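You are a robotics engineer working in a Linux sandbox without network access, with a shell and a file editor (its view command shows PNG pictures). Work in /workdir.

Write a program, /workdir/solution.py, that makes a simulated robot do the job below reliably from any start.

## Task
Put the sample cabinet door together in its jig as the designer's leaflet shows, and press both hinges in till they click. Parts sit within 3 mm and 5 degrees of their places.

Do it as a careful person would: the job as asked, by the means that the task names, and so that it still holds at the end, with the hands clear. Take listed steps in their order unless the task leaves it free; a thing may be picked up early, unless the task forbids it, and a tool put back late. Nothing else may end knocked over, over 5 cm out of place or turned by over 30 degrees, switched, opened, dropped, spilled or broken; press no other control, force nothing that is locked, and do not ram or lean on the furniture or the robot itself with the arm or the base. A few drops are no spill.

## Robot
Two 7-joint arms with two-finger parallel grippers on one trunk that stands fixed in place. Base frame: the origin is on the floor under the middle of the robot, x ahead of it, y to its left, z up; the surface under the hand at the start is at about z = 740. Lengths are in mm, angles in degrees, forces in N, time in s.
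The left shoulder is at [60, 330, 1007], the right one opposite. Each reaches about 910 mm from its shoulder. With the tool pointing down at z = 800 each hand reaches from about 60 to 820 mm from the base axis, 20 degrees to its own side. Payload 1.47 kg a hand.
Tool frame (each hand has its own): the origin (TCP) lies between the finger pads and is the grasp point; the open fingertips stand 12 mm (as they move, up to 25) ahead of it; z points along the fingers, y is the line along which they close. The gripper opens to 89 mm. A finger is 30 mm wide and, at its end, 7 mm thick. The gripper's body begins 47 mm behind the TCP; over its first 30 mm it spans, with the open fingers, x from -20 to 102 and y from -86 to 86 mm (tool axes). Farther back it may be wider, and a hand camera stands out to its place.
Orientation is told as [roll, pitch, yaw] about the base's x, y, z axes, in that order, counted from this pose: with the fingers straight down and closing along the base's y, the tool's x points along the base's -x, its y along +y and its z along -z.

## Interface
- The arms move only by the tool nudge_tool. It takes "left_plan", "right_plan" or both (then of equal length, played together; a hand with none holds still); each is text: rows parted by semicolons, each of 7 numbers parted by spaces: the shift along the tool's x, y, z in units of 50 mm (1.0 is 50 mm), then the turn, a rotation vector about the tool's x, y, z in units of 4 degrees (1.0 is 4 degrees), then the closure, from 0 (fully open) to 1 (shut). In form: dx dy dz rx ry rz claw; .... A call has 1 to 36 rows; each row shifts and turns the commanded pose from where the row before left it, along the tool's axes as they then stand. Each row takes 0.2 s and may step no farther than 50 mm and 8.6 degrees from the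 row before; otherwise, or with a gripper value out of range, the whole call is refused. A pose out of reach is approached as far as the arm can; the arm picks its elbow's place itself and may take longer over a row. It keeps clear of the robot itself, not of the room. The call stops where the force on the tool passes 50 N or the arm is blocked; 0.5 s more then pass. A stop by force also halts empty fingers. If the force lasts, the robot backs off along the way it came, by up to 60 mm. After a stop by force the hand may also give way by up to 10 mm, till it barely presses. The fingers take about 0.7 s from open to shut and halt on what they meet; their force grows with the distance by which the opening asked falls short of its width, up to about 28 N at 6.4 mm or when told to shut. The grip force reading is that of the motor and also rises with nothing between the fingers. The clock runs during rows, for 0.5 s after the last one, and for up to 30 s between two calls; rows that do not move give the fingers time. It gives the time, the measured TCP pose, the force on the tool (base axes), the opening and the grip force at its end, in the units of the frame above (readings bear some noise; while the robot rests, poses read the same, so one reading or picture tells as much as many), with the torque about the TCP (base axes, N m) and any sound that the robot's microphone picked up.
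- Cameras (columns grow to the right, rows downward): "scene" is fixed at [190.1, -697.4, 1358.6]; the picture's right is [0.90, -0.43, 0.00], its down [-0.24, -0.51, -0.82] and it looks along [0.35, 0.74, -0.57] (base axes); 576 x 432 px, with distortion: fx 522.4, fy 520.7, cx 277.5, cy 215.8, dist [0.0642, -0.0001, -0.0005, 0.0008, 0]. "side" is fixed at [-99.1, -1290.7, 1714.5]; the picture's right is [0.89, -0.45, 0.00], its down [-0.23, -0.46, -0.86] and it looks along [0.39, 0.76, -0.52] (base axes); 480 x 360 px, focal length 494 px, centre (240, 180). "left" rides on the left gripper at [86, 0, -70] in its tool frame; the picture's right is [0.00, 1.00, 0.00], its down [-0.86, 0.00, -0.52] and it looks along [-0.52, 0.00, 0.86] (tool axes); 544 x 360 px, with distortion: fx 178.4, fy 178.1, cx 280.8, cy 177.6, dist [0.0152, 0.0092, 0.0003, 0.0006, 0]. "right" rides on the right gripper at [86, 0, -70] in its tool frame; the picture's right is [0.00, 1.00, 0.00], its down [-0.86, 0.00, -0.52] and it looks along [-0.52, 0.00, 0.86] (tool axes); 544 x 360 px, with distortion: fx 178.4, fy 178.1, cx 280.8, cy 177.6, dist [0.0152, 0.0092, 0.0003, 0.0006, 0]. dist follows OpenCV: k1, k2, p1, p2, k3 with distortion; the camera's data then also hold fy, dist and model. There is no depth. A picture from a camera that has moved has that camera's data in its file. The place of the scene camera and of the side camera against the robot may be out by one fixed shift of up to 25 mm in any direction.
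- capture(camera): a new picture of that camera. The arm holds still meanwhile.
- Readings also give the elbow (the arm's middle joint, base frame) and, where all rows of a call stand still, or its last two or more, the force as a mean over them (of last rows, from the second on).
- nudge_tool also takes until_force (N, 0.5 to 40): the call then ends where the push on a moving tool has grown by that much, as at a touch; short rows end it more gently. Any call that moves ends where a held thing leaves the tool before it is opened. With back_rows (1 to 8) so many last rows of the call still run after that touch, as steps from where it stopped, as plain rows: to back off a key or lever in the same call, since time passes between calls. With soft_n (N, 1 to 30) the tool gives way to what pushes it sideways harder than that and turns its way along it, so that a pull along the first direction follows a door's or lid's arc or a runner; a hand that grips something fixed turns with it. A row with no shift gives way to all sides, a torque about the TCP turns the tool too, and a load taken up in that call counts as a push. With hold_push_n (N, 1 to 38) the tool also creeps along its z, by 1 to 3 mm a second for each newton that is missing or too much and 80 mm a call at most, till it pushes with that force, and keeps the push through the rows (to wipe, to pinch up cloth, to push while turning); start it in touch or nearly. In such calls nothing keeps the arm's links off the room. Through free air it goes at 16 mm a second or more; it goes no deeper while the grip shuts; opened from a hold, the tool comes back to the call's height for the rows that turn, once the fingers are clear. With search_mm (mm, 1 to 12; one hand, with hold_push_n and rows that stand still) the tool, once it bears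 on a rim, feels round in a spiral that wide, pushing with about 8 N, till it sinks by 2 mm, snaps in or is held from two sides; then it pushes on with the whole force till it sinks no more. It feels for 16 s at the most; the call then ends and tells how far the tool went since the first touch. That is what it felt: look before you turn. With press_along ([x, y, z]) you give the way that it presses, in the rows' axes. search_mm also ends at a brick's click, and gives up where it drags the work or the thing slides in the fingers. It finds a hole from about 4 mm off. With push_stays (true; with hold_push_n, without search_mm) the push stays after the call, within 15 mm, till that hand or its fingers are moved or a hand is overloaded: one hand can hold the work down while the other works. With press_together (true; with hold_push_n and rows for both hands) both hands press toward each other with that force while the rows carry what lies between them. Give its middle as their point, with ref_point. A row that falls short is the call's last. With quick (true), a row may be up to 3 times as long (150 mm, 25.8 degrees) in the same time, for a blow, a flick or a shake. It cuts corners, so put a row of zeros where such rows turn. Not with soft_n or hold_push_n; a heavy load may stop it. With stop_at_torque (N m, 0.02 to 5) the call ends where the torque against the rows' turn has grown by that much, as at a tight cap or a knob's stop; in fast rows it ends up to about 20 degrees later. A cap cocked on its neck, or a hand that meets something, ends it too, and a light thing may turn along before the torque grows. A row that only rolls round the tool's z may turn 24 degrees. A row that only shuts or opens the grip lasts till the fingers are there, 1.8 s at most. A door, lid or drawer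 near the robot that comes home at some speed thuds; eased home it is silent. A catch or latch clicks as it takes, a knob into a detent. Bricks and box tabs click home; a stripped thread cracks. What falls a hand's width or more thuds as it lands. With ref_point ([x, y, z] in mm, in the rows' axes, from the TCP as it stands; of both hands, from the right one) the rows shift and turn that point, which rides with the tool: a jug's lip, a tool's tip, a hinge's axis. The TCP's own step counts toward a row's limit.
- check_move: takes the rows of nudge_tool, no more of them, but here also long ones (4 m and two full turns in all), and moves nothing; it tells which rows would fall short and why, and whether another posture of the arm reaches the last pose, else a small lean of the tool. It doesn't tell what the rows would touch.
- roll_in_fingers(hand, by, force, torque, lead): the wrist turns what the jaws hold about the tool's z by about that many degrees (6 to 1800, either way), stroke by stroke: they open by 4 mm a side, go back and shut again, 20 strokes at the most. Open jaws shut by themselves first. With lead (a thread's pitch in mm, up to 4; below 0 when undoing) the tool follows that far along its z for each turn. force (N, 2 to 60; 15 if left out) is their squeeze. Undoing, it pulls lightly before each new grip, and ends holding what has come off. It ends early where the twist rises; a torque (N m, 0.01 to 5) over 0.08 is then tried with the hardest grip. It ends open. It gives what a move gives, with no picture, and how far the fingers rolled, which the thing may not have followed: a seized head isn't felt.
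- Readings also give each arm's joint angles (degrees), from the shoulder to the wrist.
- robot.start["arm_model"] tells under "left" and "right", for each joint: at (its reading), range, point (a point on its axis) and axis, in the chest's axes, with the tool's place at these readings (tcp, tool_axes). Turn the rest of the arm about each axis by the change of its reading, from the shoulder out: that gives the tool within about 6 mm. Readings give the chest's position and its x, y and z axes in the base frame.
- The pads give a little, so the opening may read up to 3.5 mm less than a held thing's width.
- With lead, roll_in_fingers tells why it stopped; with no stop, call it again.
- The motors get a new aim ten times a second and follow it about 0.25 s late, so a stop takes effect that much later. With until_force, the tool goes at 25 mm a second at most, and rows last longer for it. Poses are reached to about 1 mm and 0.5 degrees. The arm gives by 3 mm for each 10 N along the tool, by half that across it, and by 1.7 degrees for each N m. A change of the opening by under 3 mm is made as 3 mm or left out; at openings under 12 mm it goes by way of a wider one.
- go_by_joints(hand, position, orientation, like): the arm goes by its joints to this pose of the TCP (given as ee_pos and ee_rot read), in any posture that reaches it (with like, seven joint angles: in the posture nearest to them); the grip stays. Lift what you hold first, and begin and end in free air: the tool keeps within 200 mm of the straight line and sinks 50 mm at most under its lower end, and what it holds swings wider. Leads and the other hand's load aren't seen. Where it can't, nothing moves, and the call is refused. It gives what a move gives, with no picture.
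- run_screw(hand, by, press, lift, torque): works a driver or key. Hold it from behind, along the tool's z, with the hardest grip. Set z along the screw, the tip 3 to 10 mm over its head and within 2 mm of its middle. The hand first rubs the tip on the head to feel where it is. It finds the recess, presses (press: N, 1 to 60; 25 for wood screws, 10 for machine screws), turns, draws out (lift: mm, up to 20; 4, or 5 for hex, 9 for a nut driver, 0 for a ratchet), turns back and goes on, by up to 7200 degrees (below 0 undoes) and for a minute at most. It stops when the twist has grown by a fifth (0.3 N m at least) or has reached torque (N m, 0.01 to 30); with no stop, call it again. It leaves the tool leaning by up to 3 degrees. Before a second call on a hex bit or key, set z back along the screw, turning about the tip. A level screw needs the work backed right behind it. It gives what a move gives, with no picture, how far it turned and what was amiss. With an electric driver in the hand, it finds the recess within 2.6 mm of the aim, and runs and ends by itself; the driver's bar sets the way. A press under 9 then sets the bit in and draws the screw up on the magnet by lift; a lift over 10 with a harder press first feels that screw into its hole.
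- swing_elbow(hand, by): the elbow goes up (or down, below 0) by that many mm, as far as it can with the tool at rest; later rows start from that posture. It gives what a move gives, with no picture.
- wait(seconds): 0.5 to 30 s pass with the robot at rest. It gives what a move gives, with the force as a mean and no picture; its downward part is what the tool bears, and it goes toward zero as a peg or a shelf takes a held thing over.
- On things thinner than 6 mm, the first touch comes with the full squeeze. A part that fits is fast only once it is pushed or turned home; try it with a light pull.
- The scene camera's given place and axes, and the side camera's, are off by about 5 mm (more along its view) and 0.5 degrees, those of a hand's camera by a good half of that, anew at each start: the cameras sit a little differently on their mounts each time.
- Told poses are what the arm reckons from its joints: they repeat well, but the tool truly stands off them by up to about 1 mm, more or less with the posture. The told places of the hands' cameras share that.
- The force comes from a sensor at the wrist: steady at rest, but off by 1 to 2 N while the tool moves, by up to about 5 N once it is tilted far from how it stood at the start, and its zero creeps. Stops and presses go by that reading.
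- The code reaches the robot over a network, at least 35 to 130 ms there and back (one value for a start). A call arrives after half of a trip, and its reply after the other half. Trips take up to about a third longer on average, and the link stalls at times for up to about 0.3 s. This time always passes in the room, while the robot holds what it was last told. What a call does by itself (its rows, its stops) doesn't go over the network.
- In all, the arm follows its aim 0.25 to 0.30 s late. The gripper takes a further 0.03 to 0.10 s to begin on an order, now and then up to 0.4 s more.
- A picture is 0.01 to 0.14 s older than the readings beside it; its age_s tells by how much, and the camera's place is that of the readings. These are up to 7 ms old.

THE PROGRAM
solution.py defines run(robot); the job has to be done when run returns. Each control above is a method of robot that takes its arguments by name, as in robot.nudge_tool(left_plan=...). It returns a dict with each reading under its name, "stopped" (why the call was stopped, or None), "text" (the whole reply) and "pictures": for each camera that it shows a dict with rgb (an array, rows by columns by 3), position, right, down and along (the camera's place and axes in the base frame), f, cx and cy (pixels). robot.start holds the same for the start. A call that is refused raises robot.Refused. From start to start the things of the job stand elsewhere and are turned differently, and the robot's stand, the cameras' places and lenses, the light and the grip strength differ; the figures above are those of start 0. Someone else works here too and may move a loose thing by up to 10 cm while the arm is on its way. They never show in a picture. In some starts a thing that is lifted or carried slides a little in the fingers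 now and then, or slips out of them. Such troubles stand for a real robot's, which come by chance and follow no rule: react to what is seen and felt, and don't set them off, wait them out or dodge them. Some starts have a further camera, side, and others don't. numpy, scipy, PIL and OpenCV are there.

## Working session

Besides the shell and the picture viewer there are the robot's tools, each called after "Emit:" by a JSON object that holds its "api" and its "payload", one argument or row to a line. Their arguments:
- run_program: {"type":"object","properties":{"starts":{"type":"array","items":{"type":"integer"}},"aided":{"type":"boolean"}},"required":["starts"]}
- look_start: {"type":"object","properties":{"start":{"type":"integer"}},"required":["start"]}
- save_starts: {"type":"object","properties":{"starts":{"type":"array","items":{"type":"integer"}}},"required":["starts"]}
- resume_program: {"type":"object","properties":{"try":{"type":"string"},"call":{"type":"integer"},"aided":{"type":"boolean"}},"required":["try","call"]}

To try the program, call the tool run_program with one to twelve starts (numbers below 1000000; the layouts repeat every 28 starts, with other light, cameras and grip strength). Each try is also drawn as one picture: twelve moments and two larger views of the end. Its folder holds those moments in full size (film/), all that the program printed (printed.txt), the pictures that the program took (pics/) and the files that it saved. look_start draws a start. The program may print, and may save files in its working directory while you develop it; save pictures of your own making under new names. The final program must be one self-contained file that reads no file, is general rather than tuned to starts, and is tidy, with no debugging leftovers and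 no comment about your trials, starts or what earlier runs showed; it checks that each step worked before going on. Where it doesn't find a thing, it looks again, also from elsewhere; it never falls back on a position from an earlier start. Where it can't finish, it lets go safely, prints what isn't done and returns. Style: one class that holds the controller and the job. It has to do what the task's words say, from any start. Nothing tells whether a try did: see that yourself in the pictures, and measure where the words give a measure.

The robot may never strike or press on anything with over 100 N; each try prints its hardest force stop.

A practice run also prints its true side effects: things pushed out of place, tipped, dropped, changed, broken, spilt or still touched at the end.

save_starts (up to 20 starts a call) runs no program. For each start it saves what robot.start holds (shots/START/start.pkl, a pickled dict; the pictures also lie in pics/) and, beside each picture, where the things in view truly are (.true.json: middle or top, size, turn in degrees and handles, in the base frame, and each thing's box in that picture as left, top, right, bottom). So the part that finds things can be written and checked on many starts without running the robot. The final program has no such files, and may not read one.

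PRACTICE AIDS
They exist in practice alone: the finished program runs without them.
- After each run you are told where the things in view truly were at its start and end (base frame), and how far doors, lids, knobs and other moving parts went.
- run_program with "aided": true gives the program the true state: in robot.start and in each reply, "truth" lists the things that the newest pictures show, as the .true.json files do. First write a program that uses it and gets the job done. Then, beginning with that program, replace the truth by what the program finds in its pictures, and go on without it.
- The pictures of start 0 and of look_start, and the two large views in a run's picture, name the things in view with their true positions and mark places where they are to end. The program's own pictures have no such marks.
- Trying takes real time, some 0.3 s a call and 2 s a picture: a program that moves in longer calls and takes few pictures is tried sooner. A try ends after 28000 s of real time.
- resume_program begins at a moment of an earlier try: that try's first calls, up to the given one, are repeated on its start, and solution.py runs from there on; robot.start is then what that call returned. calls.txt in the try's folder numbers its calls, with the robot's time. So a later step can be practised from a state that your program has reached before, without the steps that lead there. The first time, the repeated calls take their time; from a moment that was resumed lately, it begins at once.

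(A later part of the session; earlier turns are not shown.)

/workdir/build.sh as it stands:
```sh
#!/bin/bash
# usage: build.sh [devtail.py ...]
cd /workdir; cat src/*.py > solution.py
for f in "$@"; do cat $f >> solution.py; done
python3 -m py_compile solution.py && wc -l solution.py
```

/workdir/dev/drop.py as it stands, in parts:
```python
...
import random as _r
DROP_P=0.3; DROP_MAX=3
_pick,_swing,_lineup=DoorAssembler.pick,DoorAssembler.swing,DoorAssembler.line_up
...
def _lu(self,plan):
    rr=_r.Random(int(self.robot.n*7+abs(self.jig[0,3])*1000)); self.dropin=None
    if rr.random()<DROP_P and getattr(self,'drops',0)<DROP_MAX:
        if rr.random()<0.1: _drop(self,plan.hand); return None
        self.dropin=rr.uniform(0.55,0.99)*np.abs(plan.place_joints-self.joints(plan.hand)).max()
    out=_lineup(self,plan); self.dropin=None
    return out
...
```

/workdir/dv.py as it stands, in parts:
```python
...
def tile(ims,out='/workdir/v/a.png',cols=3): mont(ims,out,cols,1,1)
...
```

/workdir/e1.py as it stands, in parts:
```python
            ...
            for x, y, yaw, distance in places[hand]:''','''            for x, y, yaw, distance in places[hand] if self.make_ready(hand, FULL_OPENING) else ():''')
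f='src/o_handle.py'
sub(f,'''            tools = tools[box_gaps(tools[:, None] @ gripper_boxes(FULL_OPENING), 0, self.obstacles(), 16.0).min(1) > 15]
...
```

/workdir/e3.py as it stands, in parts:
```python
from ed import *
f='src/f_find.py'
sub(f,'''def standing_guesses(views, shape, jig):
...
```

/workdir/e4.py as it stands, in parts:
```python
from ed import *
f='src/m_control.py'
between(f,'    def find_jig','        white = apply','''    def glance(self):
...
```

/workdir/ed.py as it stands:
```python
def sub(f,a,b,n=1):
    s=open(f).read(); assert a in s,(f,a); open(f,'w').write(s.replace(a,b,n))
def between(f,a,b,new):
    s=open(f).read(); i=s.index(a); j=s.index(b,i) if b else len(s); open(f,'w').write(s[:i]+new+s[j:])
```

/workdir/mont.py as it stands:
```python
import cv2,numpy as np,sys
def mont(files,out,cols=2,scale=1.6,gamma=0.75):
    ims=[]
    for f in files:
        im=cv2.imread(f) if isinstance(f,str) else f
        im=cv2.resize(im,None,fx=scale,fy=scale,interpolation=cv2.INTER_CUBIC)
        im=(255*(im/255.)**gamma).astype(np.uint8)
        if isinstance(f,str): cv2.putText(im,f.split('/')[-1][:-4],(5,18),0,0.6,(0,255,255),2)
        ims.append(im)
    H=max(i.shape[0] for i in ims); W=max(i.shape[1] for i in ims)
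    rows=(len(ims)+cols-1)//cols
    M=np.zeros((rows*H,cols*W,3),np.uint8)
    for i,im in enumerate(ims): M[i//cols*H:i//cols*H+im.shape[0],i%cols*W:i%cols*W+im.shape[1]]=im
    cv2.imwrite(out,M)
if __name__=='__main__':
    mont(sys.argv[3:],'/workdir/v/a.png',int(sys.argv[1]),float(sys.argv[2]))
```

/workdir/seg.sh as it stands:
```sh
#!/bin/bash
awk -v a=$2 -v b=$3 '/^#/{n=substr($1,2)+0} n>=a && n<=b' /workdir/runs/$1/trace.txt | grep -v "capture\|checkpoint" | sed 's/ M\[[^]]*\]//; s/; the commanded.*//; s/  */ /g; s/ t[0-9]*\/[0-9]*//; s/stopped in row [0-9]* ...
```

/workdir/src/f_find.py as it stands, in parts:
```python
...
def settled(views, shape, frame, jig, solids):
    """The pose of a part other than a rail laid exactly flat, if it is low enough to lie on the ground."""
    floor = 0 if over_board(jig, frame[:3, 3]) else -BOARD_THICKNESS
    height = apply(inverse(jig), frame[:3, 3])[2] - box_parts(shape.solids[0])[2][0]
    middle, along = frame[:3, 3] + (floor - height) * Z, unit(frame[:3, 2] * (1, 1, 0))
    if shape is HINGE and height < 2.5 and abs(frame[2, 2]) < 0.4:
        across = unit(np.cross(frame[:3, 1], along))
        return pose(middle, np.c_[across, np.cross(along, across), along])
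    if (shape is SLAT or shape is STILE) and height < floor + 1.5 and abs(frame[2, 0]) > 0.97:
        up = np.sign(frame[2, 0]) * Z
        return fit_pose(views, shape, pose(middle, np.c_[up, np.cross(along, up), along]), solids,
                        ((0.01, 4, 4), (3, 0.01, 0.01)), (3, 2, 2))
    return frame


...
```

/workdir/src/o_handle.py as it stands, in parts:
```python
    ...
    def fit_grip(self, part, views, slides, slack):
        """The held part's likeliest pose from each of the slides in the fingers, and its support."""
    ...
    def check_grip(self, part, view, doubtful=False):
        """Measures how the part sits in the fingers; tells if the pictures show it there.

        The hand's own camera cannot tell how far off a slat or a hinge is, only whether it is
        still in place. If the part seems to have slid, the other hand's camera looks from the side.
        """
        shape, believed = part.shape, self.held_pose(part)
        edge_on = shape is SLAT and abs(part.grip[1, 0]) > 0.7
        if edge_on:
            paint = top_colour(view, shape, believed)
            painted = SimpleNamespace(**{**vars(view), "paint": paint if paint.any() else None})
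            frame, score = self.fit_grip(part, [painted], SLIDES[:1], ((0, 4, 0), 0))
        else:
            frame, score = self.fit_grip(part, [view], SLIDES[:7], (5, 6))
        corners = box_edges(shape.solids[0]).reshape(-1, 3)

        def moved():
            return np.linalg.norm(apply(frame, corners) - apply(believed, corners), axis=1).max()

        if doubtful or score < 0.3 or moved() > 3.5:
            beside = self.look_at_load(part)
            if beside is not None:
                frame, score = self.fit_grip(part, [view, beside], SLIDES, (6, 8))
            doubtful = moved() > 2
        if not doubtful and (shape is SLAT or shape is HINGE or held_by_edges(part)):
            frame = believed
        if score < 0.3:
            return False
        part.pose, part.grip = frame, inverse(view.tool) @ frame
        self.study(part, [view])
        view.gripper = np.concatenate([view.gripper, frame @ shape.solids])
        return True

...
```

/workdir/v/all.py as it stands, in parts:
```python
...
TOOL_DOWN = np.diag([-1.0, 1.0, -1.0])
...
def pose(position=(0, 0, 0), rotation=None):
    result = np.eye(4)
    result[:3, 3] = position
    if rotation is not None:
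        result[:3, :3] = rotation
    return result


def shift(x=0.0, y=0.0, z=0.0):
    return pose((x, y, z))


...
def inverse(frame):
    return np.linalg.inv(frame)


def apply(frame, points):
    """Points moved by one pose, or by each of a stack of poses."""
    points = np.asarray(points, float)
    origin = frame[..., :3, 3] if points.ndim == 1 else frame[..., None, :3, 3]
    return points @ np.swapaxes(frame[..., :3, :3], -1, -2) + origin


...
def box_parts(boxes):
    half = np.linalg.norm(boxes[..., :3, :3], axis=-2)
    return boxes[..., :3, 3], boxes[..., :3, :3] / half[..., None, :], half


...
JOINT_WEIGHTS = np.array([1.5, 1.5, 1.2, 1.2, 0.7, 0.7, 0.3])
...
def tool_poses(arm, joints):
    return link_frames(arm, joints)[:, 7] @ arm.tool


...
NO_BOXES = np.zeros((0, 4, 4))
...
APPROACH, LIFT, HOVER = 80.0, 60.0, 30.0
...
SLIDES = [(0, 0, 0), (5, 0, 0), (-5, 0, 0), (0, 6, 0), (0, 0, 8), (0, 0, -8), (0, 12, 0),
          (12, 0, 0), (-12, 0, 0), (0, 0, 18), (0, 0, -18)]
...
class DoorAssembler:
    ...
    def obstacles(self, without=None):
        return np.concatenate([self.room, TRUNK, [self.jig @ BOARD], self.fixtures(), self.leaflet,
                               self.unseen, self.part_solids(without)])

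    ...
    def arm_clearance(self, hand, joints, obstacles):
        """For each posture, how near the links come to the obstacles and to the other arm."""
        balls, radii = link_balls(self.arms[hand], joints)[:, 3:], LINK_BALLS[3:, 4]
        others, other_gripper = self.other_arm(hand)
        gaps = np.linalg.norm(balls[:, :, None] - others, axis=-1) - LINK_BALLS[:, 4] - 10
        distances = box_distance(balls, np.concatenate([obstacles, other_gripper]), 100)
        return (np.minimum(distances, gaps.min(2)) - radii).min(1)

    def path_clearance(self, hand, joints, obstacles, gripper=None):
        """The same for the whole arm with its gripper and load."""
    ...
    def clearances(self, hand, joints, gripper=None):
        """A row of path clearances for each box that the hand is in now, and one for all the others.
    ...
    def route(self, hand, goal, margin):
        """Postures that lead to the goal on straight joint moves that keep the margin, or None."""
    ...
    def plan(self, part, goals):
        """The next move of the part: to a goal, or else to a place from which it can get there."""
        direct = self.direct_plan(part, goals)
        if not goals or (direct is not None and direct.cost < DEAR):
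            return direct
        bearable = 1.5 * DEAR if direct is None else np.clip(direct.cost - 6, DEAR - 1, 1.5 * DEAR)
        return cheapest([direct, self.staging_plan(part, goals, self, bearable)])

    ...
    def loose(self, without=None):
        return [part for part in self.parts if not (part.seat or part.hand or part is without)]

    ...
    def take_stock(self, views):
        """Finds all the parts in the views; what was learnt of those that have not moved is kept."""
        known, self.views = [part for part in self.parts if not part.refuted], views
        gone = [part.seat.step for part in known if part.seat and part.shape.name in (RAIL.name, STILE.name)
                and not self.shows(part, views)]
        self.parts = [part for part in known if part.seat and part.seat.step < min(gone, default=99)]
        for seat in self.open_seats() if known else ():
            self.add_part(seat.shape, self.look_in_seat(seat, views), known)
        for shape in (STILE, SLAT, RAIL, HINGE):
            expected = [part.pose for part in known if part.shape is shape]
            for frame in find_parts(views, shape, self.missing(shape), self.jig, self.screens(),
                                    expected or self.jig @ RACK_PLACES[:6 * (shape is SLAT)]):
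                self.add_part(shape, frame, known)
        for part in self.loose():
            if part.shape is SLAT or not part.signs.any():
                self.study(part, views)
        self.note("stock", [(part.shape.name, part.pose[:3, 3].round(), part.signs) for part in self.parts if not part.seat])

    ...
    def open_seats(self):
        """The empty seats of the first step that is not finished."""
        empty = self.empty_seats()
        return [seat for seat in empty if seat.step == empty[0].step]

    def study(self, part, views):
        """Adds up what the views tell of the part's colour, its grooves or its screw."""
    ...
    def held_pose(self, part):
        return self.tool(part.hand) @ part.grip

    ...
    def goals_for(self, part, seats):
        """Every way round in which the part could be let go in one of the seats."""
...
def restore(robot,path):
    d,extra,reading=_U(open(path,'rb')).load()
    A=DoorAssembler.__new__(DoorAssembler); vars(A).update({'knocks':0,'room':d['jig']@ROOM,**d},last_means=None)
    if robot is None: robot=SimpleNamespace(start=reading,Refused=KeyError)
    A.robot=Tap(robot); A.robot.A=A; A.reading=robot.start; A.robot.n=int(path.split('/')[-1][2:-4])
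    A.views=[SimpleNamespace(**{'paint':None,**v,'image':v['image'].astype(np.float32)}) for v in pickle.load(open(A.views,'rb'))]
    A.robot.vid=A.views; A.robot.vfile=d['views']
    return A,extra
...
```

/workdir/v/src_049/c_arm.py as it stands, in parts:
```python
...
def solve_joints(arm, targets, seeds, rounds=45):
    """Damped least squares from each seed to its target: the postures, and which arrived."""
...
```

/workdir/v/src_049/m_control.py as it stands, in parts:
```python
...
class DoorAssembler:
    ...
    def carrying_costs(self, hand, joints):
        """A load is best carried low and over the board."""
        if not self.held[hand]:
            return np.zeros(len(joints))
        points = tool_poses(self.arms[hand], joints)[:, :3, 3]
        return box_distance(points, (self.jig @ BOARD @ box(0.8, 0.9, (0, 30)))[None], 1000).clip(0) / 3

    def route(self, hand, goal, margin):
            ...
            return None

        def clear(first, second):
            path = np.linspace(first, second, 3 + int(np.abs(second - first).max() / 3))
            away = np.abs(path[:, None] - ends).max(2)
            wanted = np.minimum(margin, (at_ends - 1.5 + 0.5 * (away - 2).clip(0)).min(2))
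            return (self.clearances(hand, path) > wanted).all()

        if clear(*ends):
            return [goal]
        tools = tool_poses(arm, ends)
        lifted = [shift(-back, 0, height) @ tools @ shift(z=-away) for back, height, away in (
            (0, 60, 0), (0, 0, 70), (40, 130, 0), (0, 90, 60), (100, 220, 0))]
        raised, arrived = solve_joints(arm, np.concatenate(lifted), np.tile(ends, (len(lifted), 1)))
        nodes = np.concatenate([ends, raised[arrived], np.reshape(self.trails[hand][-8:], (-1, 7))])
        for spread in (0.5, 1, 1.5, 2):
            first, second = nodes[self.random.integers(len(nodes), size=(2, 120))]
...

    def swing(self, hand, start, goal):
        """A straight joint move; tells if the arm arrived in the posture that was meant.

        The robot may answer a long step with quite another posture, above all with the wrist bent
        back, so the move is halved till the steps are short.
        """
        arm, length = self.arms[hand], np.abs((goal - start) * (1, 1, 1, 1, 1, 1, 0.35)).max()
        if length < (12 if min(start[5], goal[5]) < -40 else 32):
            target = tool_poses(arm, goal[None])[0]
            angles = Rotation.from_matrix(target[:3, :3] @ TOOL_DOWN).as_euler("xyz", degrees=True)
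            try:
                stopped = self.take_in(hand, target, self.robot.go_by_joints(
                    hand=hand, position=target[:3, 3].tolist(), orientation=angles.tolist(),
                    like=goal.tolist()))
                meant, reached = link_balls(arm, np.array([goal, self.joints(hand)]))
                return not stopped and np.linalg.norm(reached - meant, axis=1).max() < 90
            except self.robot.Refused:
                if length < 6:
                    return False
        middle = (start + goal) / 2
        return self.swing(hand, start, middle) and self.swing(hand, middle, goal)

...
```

View /workdir/runs/050_start119/film.png

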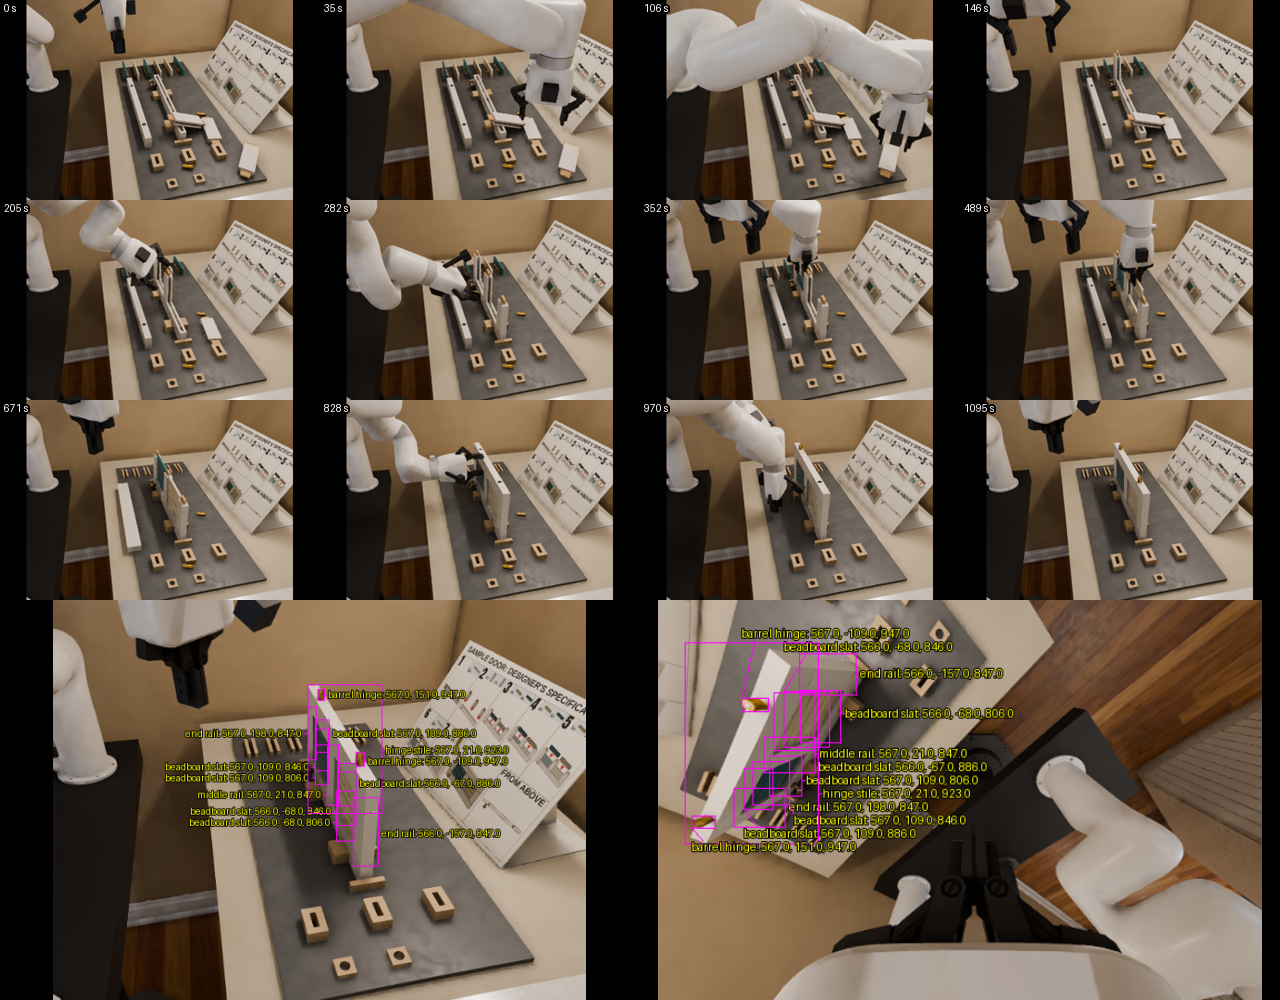

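```bash
cd /workdir && python3 mont.py 2 0.7 runs/050_start119/n486_examine.jpg runs/050_start119/n488_examine.jpg runs/048_start121/n49*_pick.jpg; ./seg.sh 048_start121 478 496 | cut -c1-200;  ./seg.sh 048_start121 568 579 | cut -c1-200
```

```text
#478 nudge left p[514.1, 99.8, 1051.6] F[0.0, 0.4, -0.2] o0.0
 > pressed 0.32
 > plan right hinge None 9.42 [1.31 1.09 7.02] 0.00 32.00 [ -1. 0. -0. 20.65 -10. -0. ] [2. 0.]
#479 go_by left p[435.4, 198.7, 1128.0] F[-0.1, 0.0, -0.3] o0.0 [ 12 -15 6 106 3 89 39] dq 0 db 2 
#480 go_by left p[330.0, 259.3, 1159.7] F[0.0, 0.4, -0.3] o0.0 [ -4 -36 11 116 6 99 51] dq 0 db 2 
#481 nudge right p[290.6, -299.0, 1180.3] F[-0.3, 0.6, -0.4] o55.5
#482 go_by right p[456.9, -276.8, 1082.8] F[0.0, 0.5, -0.8] o55.5 [ 13 -15 -4 113 -3 82 35] dq 1 db 3 
#483 go_by right p[573.5, -308.2, 916.3] F[-0.3, 0.5, -0.8] o55.5 [ 3 11 0 112 0 57 9] dq 0 db 3 
#484 go_by right p[573.0, -307.7, 856.8] F[-0.4, 0.3, -0.7] o55.5 [ 2 16 0 116 0 48 9] dq 0 db 1 
 > pick 40.00 0.81 [-0.85 -1.89 0. ] -0.41
#486 nudge right u6 p[571.5, -309.9, 816.5] F[-0.2, 0.5, -0.4] o55.5
 > pick 0 0.78 [-1.06 -2. 0. ] -0.03
#488 nudge right u6 p[571.8, -309.8, 778.2] F[-0.4, 0.5, -0.6] o55.5
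#489 nudge right p[571.7, -309.8, 778.3] F[-0.3, 0.5, -0.4] o34.4
#490 nudge right u12 p[571.3, -309.5, 837.4] F[-0.2, 0.7, -1.0] o34.4
 > left inf
#491 go_by right p[571.4, -309.5, 837.2] F[-0.2, 0.8, -1.1] o34.4 [ 2 18 0 117 0 45 8] dq 0 db 1 
#492 nudge right u3 p[571.9, -309.6, 777.9] F[-0.3, 0.6, -0.6] o34.4 STOP
#493 nudge right p[572.0, -309.5, 777.9] F[-0.1, 0.7, -0.5] o46.8
#494 nudge right u6 p[571.7, -309.8, 818.2] F[-0.1, 0.7, -0.8] o46.8
 > SETBACK
#495 nudge right u6 p[571.4, -309.7, 994.3] F[-0.3, 0.8, -0.7] o46.8
#496 nudge right p[571.5, -309.7, 994.2] F[-0.3, 0.8, -0.8] o88.7
#568 go_by right p[596.7, -311.4, 856.2] F[-0.6, 1.0, -0.3] o56.1 [ 1 31 1 91 2 72 6] dq 0 db 1 
 > pick 40.00 0.87 [-0.38 -1.89 0. ] -0.51
#570 nudge right u6 p[586.2, -312.8, 817.5] F[-0.5, 1.0, -0.1] o56.1
 > pick 0 0.90 [-0.42 -1.8 0. ] -0.68
#572 nudge right u6 p[575.7, -310.6, 779.6] F[-0.5, 1.0, -0.1] o56.1
#573 nudge right p[575.9, -310.6, 779.8] F[-0.6, 0.8, 0.0] o34.1
#574 nudge right u12 p[576.5, -311.2, 840.3] F[-0.7, 1.0, -0.7] o34.1
 > left inf
#575 go_by right p[575.6, -310.4, 838.8] F[-0.5, 0.9, -0.4] o34.1 [ 1 28 0 99 2 68 6] dq 0 db 1 
#576 nudge right u3 p[575.7, -310.7, 779.8] F[-0.4, 0.5, 0.2] o34.1 STOP
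#577 nudge right p[575.7, -310.7, 779.7] F[-0.6, 0.6, 0.0] o45.6
#578 nudge right u6 p[575.1, -310.7, 820.2] F[-0.7, 0.5, -0.2] o45.6
 > SETBACK
#579 nudge right u6 p[586.5, -312.3, 907.5] F[-0.5, 0.5, -0.2] o45.6[ WARN:0@0.061] global loadsave.cpp:275 findDecoder imread_('runs/048_start121/n49*_pick.jpg'): can't open/read file: check file path/integrity
Traceback (most recent call last):
  File "/workdir/mont.py", line 16, in <module>
    mont(sys.argv[3:],'/workdir/v/a.png',int(sys.argv[1]),float(sys.argv[2]))
    ~~~~^^^^^^^^^^^^^^^^^^^^^^^^^^^^^^^^^^^^^^^^^^^^^^^^^^^^^^^^^^^^^^^^^^^^^
  File "/workdir/mont.py", line 6, in mont
    im=cv2.resize(im,None,fx=scale,fy=scale,interpolation=cv2.INTER_CUBIC)
cv2.error: OpenCV(4.12.0) /io/opencv/modules/imgproc/src/resize.cpp:4208: error: (-215:Assertion failed) !ssize.empty() in function 'resize'
```

View /workdir/v/a.png

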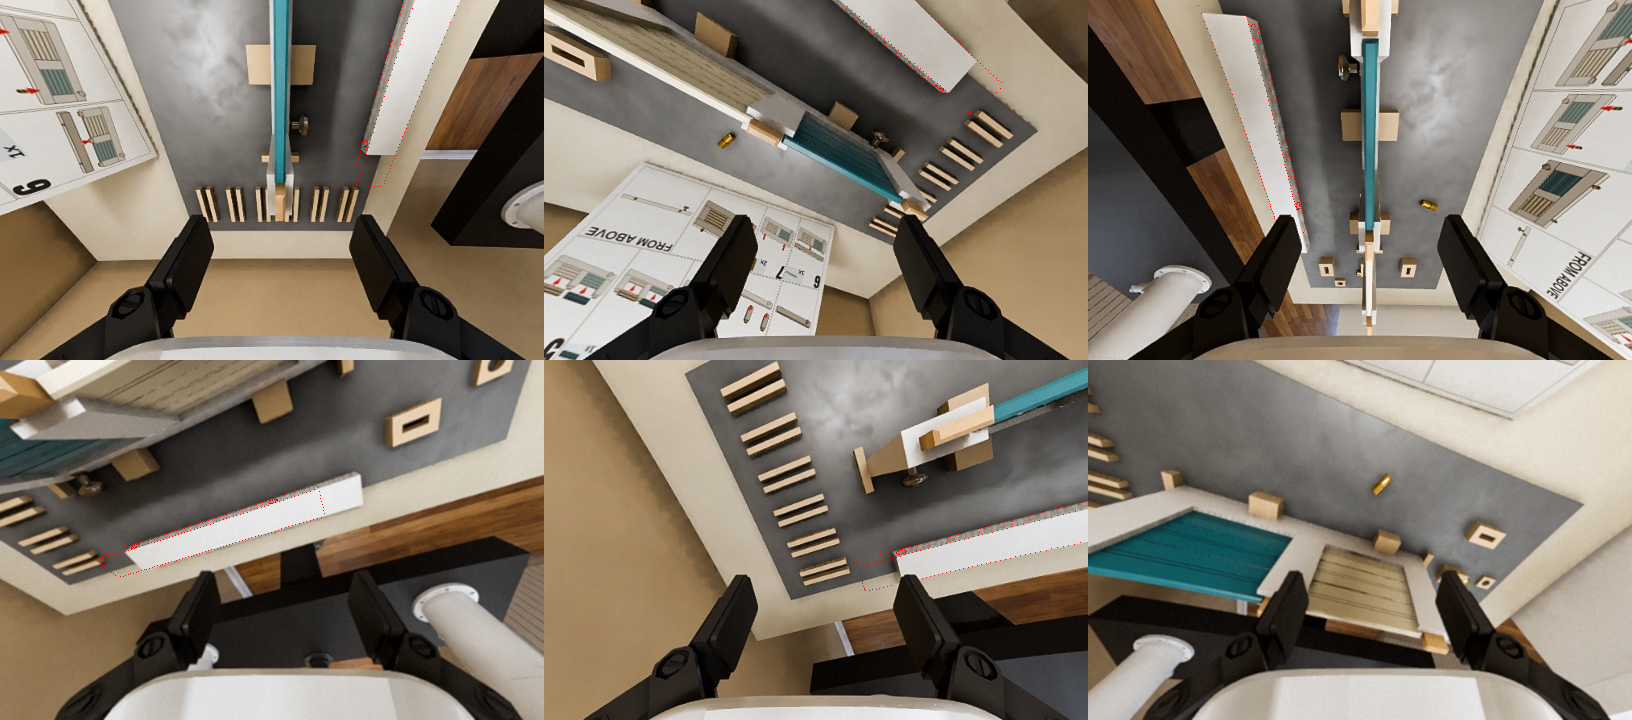

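```bash
cd /workdir && python3 mont.py 2 0.7 runs/050_start119/n486_examine.jpg runs/050_start119/n488_examine.jpg runs/048_start121/n487_pick.jpg runs/050_start119/n513_grip1.jpg; cat > t35.py <<'E'
exec(open('dv.py').read())
A,_=restore(None,'runs/048_start121/ck478.pkl'); A.note=lambda *a,**k:None
seats=A.open_seats()
p=[p for p in A.loose() if p.signs[0]>1.9][0]
print(A.jig[:3,3],[q.pose[:3,3] for q in A.loose()])
pl=A.plan(p,A.goals_for(p,seats)); print(pl.cost,pl.detail,pl.hand,pl.goal.frame,pl.place_joints,pl.pick_joints,pl.grasp)
h=pl.hand
A.reading=dict(A.reading); 
A.reading['left_joint angles']=A.rests['left']; A.working=h
q,ok=solve_joints(A.arms[h],(shift(z=LIFT)@pl.grasp)[None],pl.pick_joints[None])
T=shift(z=LIFT)@pl.grasp
A.reading[h+'_joint angles']=q[0]; A.reading[h+'_ee_pos']=T[:3,3]; A.reading[h+'_ee_rot']=Rotation.from_matrix(T[:3,:3]@TOOL_DOWN).as_euler('xyz',degrees=True); A.reading[h+'_opening']=34.4
p.hand,p.grip,p.width,A.held[h]=h,pl.grip,pl.width,p
over=shift(z=pl.goal.depth+HOVER)@pl.goal.frame@inverse(p.grip)
j,arr=solve_joints(A.arms[h],over[None],pl.place_joints[None]); print(over,j,arr)
print(A.clearances(h,np.array([q[0],j[0]])))
print(A.route(h,j[0],22),A.route(h,j[0],10))
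E
python3 t35.py; grep -n "def within_reach" -B2 -A25 src/c_arm.py; sed -n '/def solve_joints/,/^def link_balls/p' src/c_arm.py
```

```text
[515.12 -30.36 748.86] [array([ 582.41, -309.4 ,  756.18])]
9.419680576873251 (1.3115469500196772, 1.0875213235429821, 7.020612303310591) right [[ -0.     0.87  -0.5  400.16]
 [  0.     0.5    0.87  39.73]
 [  1.    -0.    -0.   755.77]
 [  0.     0.     0.     1.  ]] [ 47.85  21.64  -0.03 123.74  -0.07  34.67  17.92] [  2.5   24.48  -0.   119.05  -0.    36.47   8.58] [[   0.99   -0.11    0.    572.48]
 [  -0.11   -0.99   -0.   -308.27]
 [   0.      0.     -1.    776.83]
 [   0.      0.      0.      1.  ]]
[[  0.87   0.5    0.   391.5 ]
 [  0.5   -0.87  -0.    34.76]
 [ -0.     0.    -1.   806.43]
 [  0.     0.     0.     1.  ]] [[ 47.8   18.    -0.04 122.76  -0.06  39.28  17.84]] [ True]
[[30.32 11.4 ]]
[array([ -4.2 , -19.31,  -3.9 , 150.11,  21.1 ,  61.55, -87.68]), array([ 48.86,  17.  ,   0.37, 117.88, -24.02,  80.07,  10.83]), array([ 47.8 ,  18.  ,  -0.04, 122.76,  -0.06,  39.28,  17.84])] None
113-
114-
115:def within_reach(arm, targets):
116-    """A quick test: whether the wrist could lie within the arm's length of the shoulder."""
117-    along = targets[:, :3, 2]
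118-    offset = targets[:, :3, 3] - WRIST_LENGTH * along - arm.points[0]
119-    ahead = np.einsum("ni,ni->n", offset, along)
120-    aside = np.linalg.norm(offset - ahead[:, None] * along, axis=1)
121-    return np.hypot(ahead, aside - WRIST_OFFSET) < ARM_REACH - 4
122-
123-
124-def posture_seeds(arm, targets):
125-    """Elbow-up postures to start from, several for each target."""
126-    wrist = targets[:, :3, 3] - WRIST_LENGTH * targets[:, :3, 2] - arm.points[0]
127-    heading = arm.sign * np.degrees(np.arctan2(wrist[:, 1], wrist[:, 0]))
128-    shapes = np.array([(-0.7 * elbow, 25, elbow, 100, roll, bend, 0) for elbow in (0, -35, 35)
129-                       for roll, bend in ((0, 60), (0, -35), (105, 70), (-105, 70))], float)
130-    seeds = np.tile(shapes, (len(targets), 1, 1))
131-    seeds[..., 0] += heading[:, None]
132-    tools = tool_poses(arm, seeds.reshape(-1, 7)).reshape(len(targets), -1, 4, 4)
133-    left = np.swapaxes(tools[..., :3, :3], -1, -2) @ targets[:, None, :3, :3]
134-    roll = np.arctan2(left[..., 1, 0] - left[..., 0, 1], left[..., 0, 0] + left[..., 1, 1])
135-    seeds[..., 6] = np.clip(arm.sign * np.degrees(roll), -160, 160)
136-    return seeds
137-
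138-
139-def posture_cost(arm, joints):
140-    """Small for postures far from the joints' ends and from singularities, elbow up."""
def solve_joints(arm, targets, seeds, rounds=45):
    """Damped least squares from each seed to its target: the postures, and which arrived."""
    joints = np.array(seeds, float)
    arrived = np.zeros(len(joints), bool)
    for _ in range(rounds):
        busy = np.flatnonzero(~arrived)
        if not len(busy):
            break
        tool, jacobian = tool_and_jacobian(arm, joints[busy])
        goal = targets[busy]
        error = np.c_[(goal[:, :3, 3] - tool[:, :3, 3]) / 300, Rotation.from_matrix(
            goal[:, :3, :3] @ np.swapaxes(tool[:, :3, :3], 1, 2)).as_rotvec()]
        arrived[busy] = np.linalg.norm(error, axis=1) < 1e-3
        transposed = np.swapaxes(jacobian, 1, 2)
        step = (transposed @ np.linalg.solve(jacobian @ transposed + 1e-3 * np.eye(6),
                                             error[..., None]))[..., 0]
        step *= np.minimum(1, 0.4 / np.abs(step).max(1, keepdims=True).clip(1e-9))
        joints[busy] = np.clip(joints[busy] + np.degrees(step),
                               arm.range[:, 0] + 6, arm.range[:, 1] - 6)
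    return joints, arrived


def within_reach(arm, targets):
    """A quick test: whether the wrist could lie within the arm's length of the shoulder."""
    along = targets[:, :3, 2]
    offset = targets[:, :3, 3] - WRIST_LENGTH * along - arm.points[0]
    ahead = np.einsum("ni,ni->n", offset, along)
    aside = np.linalg.norm(offset - ahead[:, None] * along, axis=1)
    return np.hypot(ahead, aside - WRIST_OFFSET) < ARM_REACH - 4


def posture_seeds(arm, targets):
    """Elbow-up postures to start from, several for each target."""
    wrist = targets[:, :3, 3] - WRIST_LENGTH * targets[:, :3, 2] - arm.points[0]
    heading = arm.sign * np.degrees(np.arctan2(wrist[:, 1], wrist[:, 0]))
    shapes = np.array([(-0.7 * elbow, 25, elbow, 100, roll, bend, 0) for elbow in (0, -35, 35)
                       for roll, bend in ((0, 60), (0, -35), (105, 70), (-105, 70))], float)
    seeds = np.tile(shapes, (len(targets), 1, 1))
    seeds[..., 0] += heading[:, None]
    tools = tool_poses(arm, seeds.reshape(-1, 7)).reshape(len(targets), -1, 4, 4)
    left = np.swapaxes(tools[..., :3, :3], -1, -2) @ targets[:, None, :3, :3]
    roll = np.arctan2(left[..., 1, 0] - left[..., 0, 1], left[..., 0, 0] + left[..., 1, 1])
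    seeds[..., 6] = np.clip(arm.sign * np.degrees(roll), -160, 160)
    return seeds


def posture_cost(arm, joints):
    """Small for postures far from the joints' ends and from singularities, elbow up."""
    spare = np.minimum(joints - arm.range[:, 0], arm.range[:, 1] - joints)
    weakest = np.linalg.svd(tool_and_jacobian(arm, joints)[1], compute_uv=False)[:, -1]
    return ((((28 - spare).clip(0) / 12) ** 2).sum(1) + ((0.2 - weakest).clip(0) / 0.08) ** 2
            + (joints[:, 2] / 50) ** 2)
```

View /workdir/v/a.png

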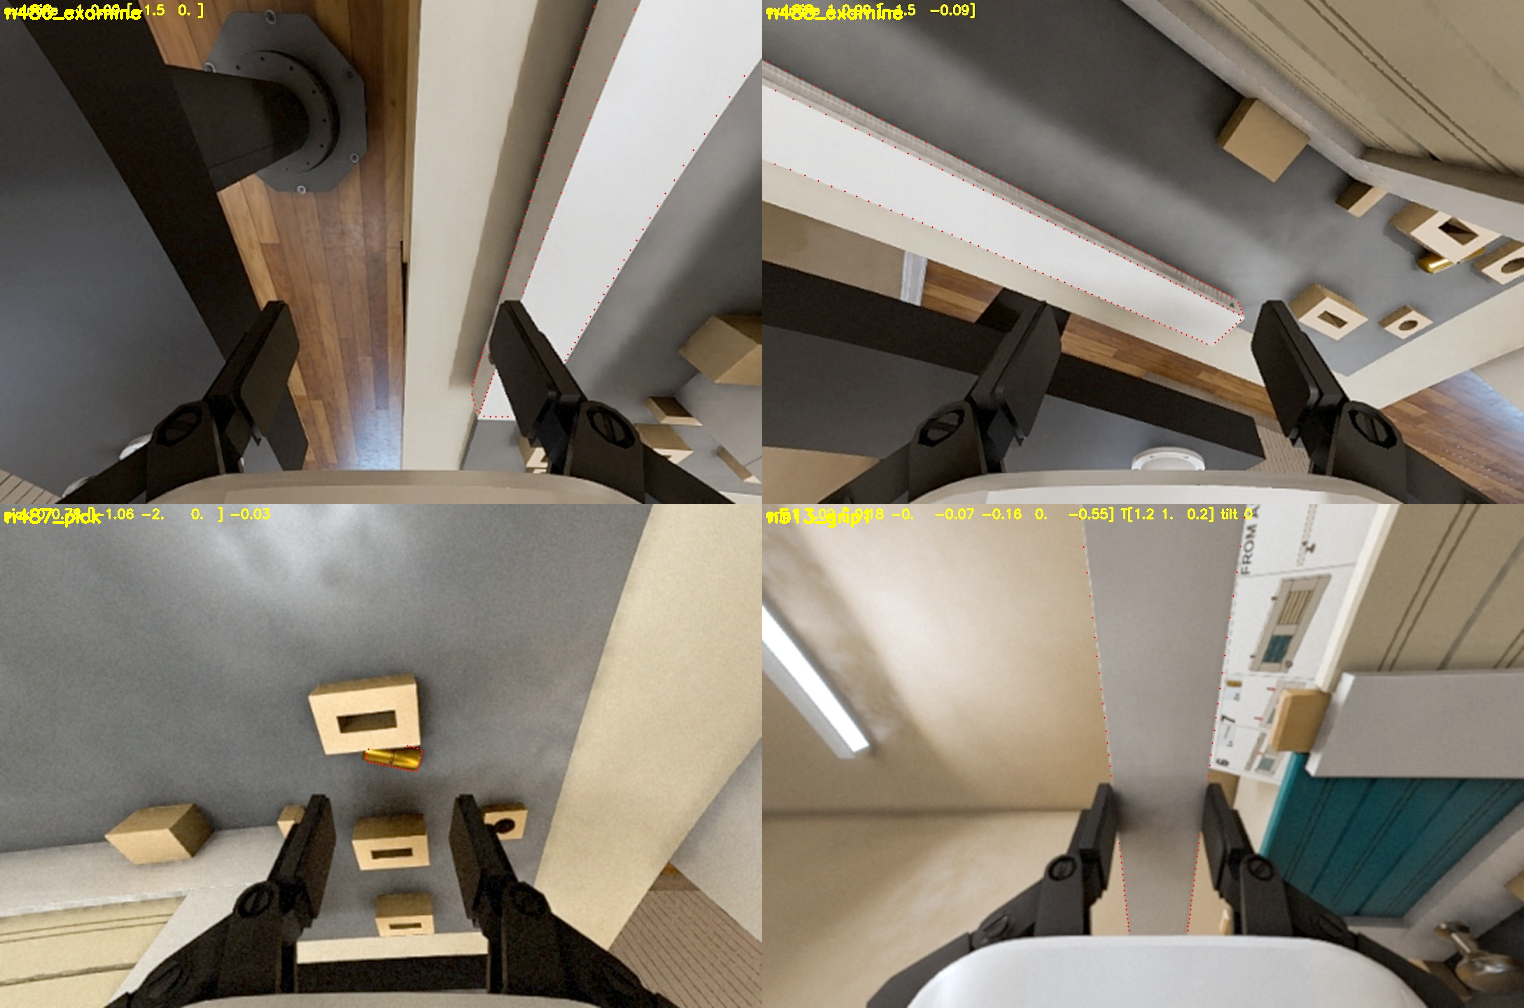

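```bash
cd /workdir && cat >> t35.py <<'E'
arm=A.arms[h]; ends=np.array([q[0],j[0]]); tools=tool_poses(arm,ends)
lifted = [shift(-back, 0, height) @ tools @ shift(z=-away) for back, height, away in ((0, 60, 0), (0, 0, 70), (40, 130, 0), (0, 90, 60), (100, 220, 0))]
raised, arrived = solve_joints(arm, np.concatenate(lifted), np.tile(ends, (len(lifted), 1)))
print(np.c_[np.concatenate(lifted)[:,:3,3],raised,arrived,A.clearances(h,raised).T].round())
for k in (1,3,5,7,9): print(A.clearances(h,np.linspace(ends[1],raised[k],12)).round())
for k in (4,6,8): print(A.clearances(h,np.linspace(raised[k],raised[k+1],12)).round())
obst=A.obstacles()
print(A.arm_clearance(h,ends,obst), A.arm_clearance(h,ends,NO_BOXES), [ (i,A.path_clearance(h,ends[1:],obst[i:i+1])) for i in range(len(obst)) if A.path_clearance(h,ends[1:],obst[i:i+1])<A.path_clearance(h,ends[1:],NO_BOXES)])
print([A.route(h,j[0],22) is not None for _ in range(5)],[A.route(h,j[0],10) is not None for _ in range(5)])
E
python3 t35.py | tail -24
```

```text
 [ -0.     0.    -1.   806.43]
 [  0.     0.     0.     1.  ]] [[ 47.8   18.    -0.04 122.76  -0.06  39.28  17.84]] [ True]
[[30.32 11.4 ]]
[array([ -4.2 , -19.31,  -3.9 , 150.11,  21.1 ,  61.55, -87.68]), array([ 48.86,  17.  ,   0.37, 117.88, -24.02,  80.07,  10.83]), array([ 47.8 ,  18.  ,  -0.04, 122.76,  -0.06,  39.28,  17.84])] None
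[[ 572. -308.  897.    2.   12.   -0.  114.    0.   54.    9.    1.   40.]
 [ 391.   35.  866.   48.   12.   -0.  120.   -0.   48.   18.    1.   12.]
 [ 572. -308.  907.    2.   12.   -0.  113.    0.   56.    9.    1.   40.]
 [ 391.   35.  876.   48.   11.   -0.  120.   -0.   50.   18.    1.   16.]
 [ 532. -308.  967.    3.    1.    0.  116.   -0.   63.    9.    1.   40.]
 [ 351.   35.  936.   50.    1.    1.  121.   -0.   58.   21.    1.   40.]
 [ 572. -308.  987.    2.    8.   -0.  105.    0.   68.    9.    1.   40.]
 [ 391.   35.  956.   48.    5.   -0.  113.   -0.   62.   18.    1.   40.]
 [ 472. -308. 1057.    3.  -13.    0.  116.    0.   77.    9.    1.   40.]
 [ 291.   35. 1026.   54.   -9.    4.  117.    1.   72.   27.    1.   40.]]
[[11.  9.  8.  8.  8.  8.  8.  8.  8.  8.  9. 12.]]
[[11.  9.  8.  8.  8.  8.  8.  8.  8. 10. 14. 16.]]
[[11. 11. 14. 17. 20. 25. 33. 39. 40. 40. 40. 40.]]
[[11.  7.  6.  5.  5. 11. 17. 24. 32. 40. 40. 40.]]
[[11. 15. 21. 30. 40. 40. 40. 40. 40. 40. 40. 40.]]
[[ 40.  15.  -4. -11. -10.  -3.  14.  31.  40.  40.  40.  40.]]
[[40. 35. 22. 12.  5. -1. -3. -5. 15. 37. 40. 40.]]
[[40. 40. 40. 40. 40. 40. 40. 40. 40. 40. 40. 40.]]
[48. 48.] [48. 48.] [(0, array([39.])), (7, array([30.])), (35, array([11.4])), (36, array([15.83])), (38, array([27.17])), (48, array([31.71]))]
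[True, False, False, True, False] [True, True, True, True, True]
```

```bash
cd /workdir && python3 - <<'E'
exec(open('ed.py').read())
f='src/m_control.py'
between(f,"        if clear(*ends):","    def swing(",'''        def shortest(nodes):
            tolls = self.carrying_costs(hand, nodes)
            lengths = np.linalg.norm((nodes[:, None] - nodes) * JOINT_WEIGHTS, axis=-1)
            lengths += 15 + tolls[:, None] + tolls
            for _ in range(80):
                for edge in (edge for edge, free in checked.items() if not free):
                    lengths[edge] = lengths[edge[::-1]] = np.inf
                onward, path = dijkstra(lengths, indices=1, return_predecessors=True)[1], [0]
                if onward[0] < 0:
                    break
                while path[-1] != 1:
                    edge = (path[-1], onward[path[-1]])
                    if edge not in checked:
                        checked[edge] = clear(*nodes[list(edge)])
                    if not checked[edge]:
                        break
                    path.append(edge[1])
                else:
                    return list(nodes[path[1:]])
            return None

        if clear(*ends):
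            return [goal]
        tools = tool_poses(arm, ends)
        lifted = [shift(-back, 0, height) @ tools @ shift(z=-away) for back, height, away in (
            (0, 60, 0), (0, 0, 70), (40, 130, 0), (0, 90, 60), (60, 200, 0), (100, 240, 0))]
        raised, arrived = solve_joints(arm, np.concatenate(lifted), np.tile(ends, (len(lifted), 1)))
        nodes = np.concatenate([ends, raised[arrived], np.reshape(self.trails[hand][-8:], (-1, 7))])
        plain = shortest(nodes)
        for spread in (0.5, 1, 1.5, 2):
            first, second = nodes[self.random.integers(len(nodes), size=(2, 120))]
            samples = first + (second - first) * self.random.normal(0.5, 0.5, (120, 7)).clip(0, 1)
            samples += spread * self.random.normal(0, (15, 20, 10, 20, 30, 25, 10), samples.shape)
            samples = samples.clip(arm.range[:, 0] + 8, arm.range[:, 1] - 8)
            samples[:, 5] = samples[:, 5].clip(-70, 100)
            samples = samples[self.path_clearance(hand, samples, obstacles) > margin + 8]
            nodes = np.r_[nodes, samples[np.argsort(self.carrying_costs(hand, samples), kind="stable")[:30]]]
            postures = shortest(nodes) or plain
            if postures is not None:
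                return postures
        return None

''')
f='src/f_find.py'
sub(f,'''    height = apply(inverse(jig), frame[:3, 3])[2] - box_parts(shape.solids[0])[2][0]
''','''    half = box_parts(shape.solids[0])[2][0]
    height = apply(inverse(jig), frame[:3, 3])[2] - half
''')
sub(f,"height < floor + 1.5 and","height < floor + 0.7 + half / 5 and")
f='src/o_handle.py'
sub(f,"        shape, believed = part.shape, self.held_pose(part)\n","        shape, believed, views = part.shape, self.held_pose(part), [view]\n")
sub(f,"frame, score = self.fit_grip(part, [view], SLIDES[:7], (5, 6))","frame, score = self.fit_grip(part, views, SLIDES[:7], (5, 6))")
sub(f,'''                frame, score = self.fit_grip(part, [view, beside], SLIDES, (6, 8))''','''                views.append(beside)
                frame, score = self.fit_grip(part, views, SLIDES, (6, 8))''')
sub(f,"        self.study(part, [view])\n        view.gripper","        self.study(part, views)\n        view.gripper")
E
cat >> t35.py <<'E'
for _ in range(4):
    t0=time.time(); r=A.route(h,j[0],22) or A.route(h,j[0],10); print('%.1fs'%(time.time()-t0),tool_poses(arm,np.array(r))[:,:3,3].round().tolist())
E
python3 t35.py | tail -5
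```

```text
[True, True, True, True, True] [True, True, True, True, True]
1.9s [[472.0, -308.0, 1077.0], [351.0, 35.0, 936.0], [391.0, 35.0, 806.0]]
1.7s [[472.0, -308.0, 1077.0], [351.0, 35.0, 936.0], [391.0, 35.0, 806.0]]
1.7s [[472.0, -308.0, 1077.0], [351.0, 35.0, 936.0], [391.0, 35.0, 806.0]]
1.7s [[472.0, -308.0, 1077.0], [351.0, 35.0, 936.0], [391.0, 35.0, 806.0]]
```

```bash
cd /workdir; ./seg.sh 048_start116 428 442 | cut -c1-200; for d in runs/048_*; do echo $d $(grep -c "go_by" $d/trace.txt) $(grep -o " db [0-9]*" $d/trace.txt | awk '{print $2}' | sort -n | tail -3 | tr '\n' ' ') refused $(grep -c refused $d/trace.txt); done
```

```text
 > examine -1 0.83 [-1.86 0.75]
 > plan right hinge the left hinge 5.10 [2.42 1.48 1.2 ] 5 14.00 [ 0.98 -0. 0.17 -22.68 -0. 11.65] [-1.86 0.75]
#429 nudge right p[603.7, -182.5, 805.4] F[0.2, -0.5, -0.1] o37.1
#430 go_by right p[686.3, -217.7, 891.6] F[0.2, -0.2, -0.2] o37.1 [ 16 30 -4 92 -8 50 -60] dq 1 db 3 
#431 go_by right p[598.5, -44.9, 857.2] F[-0.2, -0.2, -0.3] o37.1 [ 22 33 4 91 10 56 -91] dq 2 db 5 
 > pick 40.00 1.00 [ 0.92 -1. 0. ] -0.78
#433 nudge right u6 p[596.1, -37.6, 817.8] F[0.1, -0.7, -1.0] o37.1
 > pick 0 0.95 [ 1.06 -1.03 0. ] -1.54
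#435 nudge right u6 p[594.3, -30.8, 778.4] F[0.2, -0.4, -0.4] o37.1
#436 nudge right p[594.3, -30.9, 778.3] F[0.1, -0.5, -0.2] o13.9
#437 nudge right u12 p[593.5, -30.7, 838.1] F[0.2, -0.2, -1.0] o13.9
 > left inf
#438 go_by right p[594.5, -30.9, 838.7] F[0.0, -0.6, -1.0] o13.9 [ 22 34 5 92 9 53 -88] dq 3 db 7 
#439 nudge right u3 p[593.9, -30.3, 778.2] F[0.3, 0.0, -0.3] o13.9 STOP
#440 nudge right p[593.9, -30.4, 778.1] F[0.0, -0.2, -0.4] o25.5
#441 nudge right u6 p[593.5, -31.2, 930.9] F[0.0, -0.4, -0.4] o25.5
 > SETBACK
#442 nudge right u6 p[597.1, -40.5, 1042.6] F[-0.3, 0.0, -0.7] o25.5
runs/048_start115 221 11 11 14 refused 0
runs/048_start116 258 11 11 17 refused 0
runs/048_start118 273 13 14 15 refused 0
runs/048_start119 851 15 17 28 refused 0
runs/048_start121 504 12 13 16 refused 0
runs/048_start56 245 7 8 16 refused 0
runs/048_start73 276 9 12 13 refused 0
runs/048_start81 217 10 13 13 refused 0
```

```bash
cd /workdir && sed -e 's/^DROP_P=0.3; DROP_MAX=3/DROP_P=0.08; DROP_MAX=2/' -e 's/^    if rr.random()<DROP_P and getattr(self,.drops.,0)<DROP_MAX:/    first=plan.part.shape is STILE and not getattr(self,"stiled",0); self.stiled=getattr(self,"stiled",0) or first\n    if first or (rr.random()<DROP_P and getattr(self,"drops",0)<DROP_MAX):/' -e 's/rr.uniform(0.55,0.99)/rr.uniform(0.1,0.99)/' dev/drop.py > dev/dropstile.py && sed -n 8,20p dev/dropstile.py && ./build.sh dev/log.py dev/dropstile.py
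```

```text
    self.note('INJECT drop',part.shape.name,apply(inverse(self.jig),self.held_pose(part)[:3,3]).round(),say=True)
    self.set_opening(hand,min(88,part.width+14)); self.nudge(hand,np.zeros((3,6))); self.set_opening(hand,0)
def _lu(self,plan):
    rr=_r.Random(int(self.robot.n*7+abs(self.jig[0,3])*1000)); self.dropin=None
    first=plan.part.shape is STILE and not getattr(self,"stiled",0); self.stiled=getattr(self,"stiled",0) or first
    if first or (rr.random()<DROP_P and getattr(self,"drops",0)<DROP_MAX):
        if rr.random()<0.1: _drop(self,plan.hand); return None
        self.dropin=rr.uniform(0.1,0.99)*np.abs(plan.place_joints-self.joints(plan.hand)).max()
    out=_lineup(self,plan); self.dropin=None
    return out
_DEPTH=[0]
def _sw(self,hand,q,goal):
    if self.held[hand] and getattr(self,'dropin',None) is not None and not _DEPTH[0]:
2702 solution.py
```

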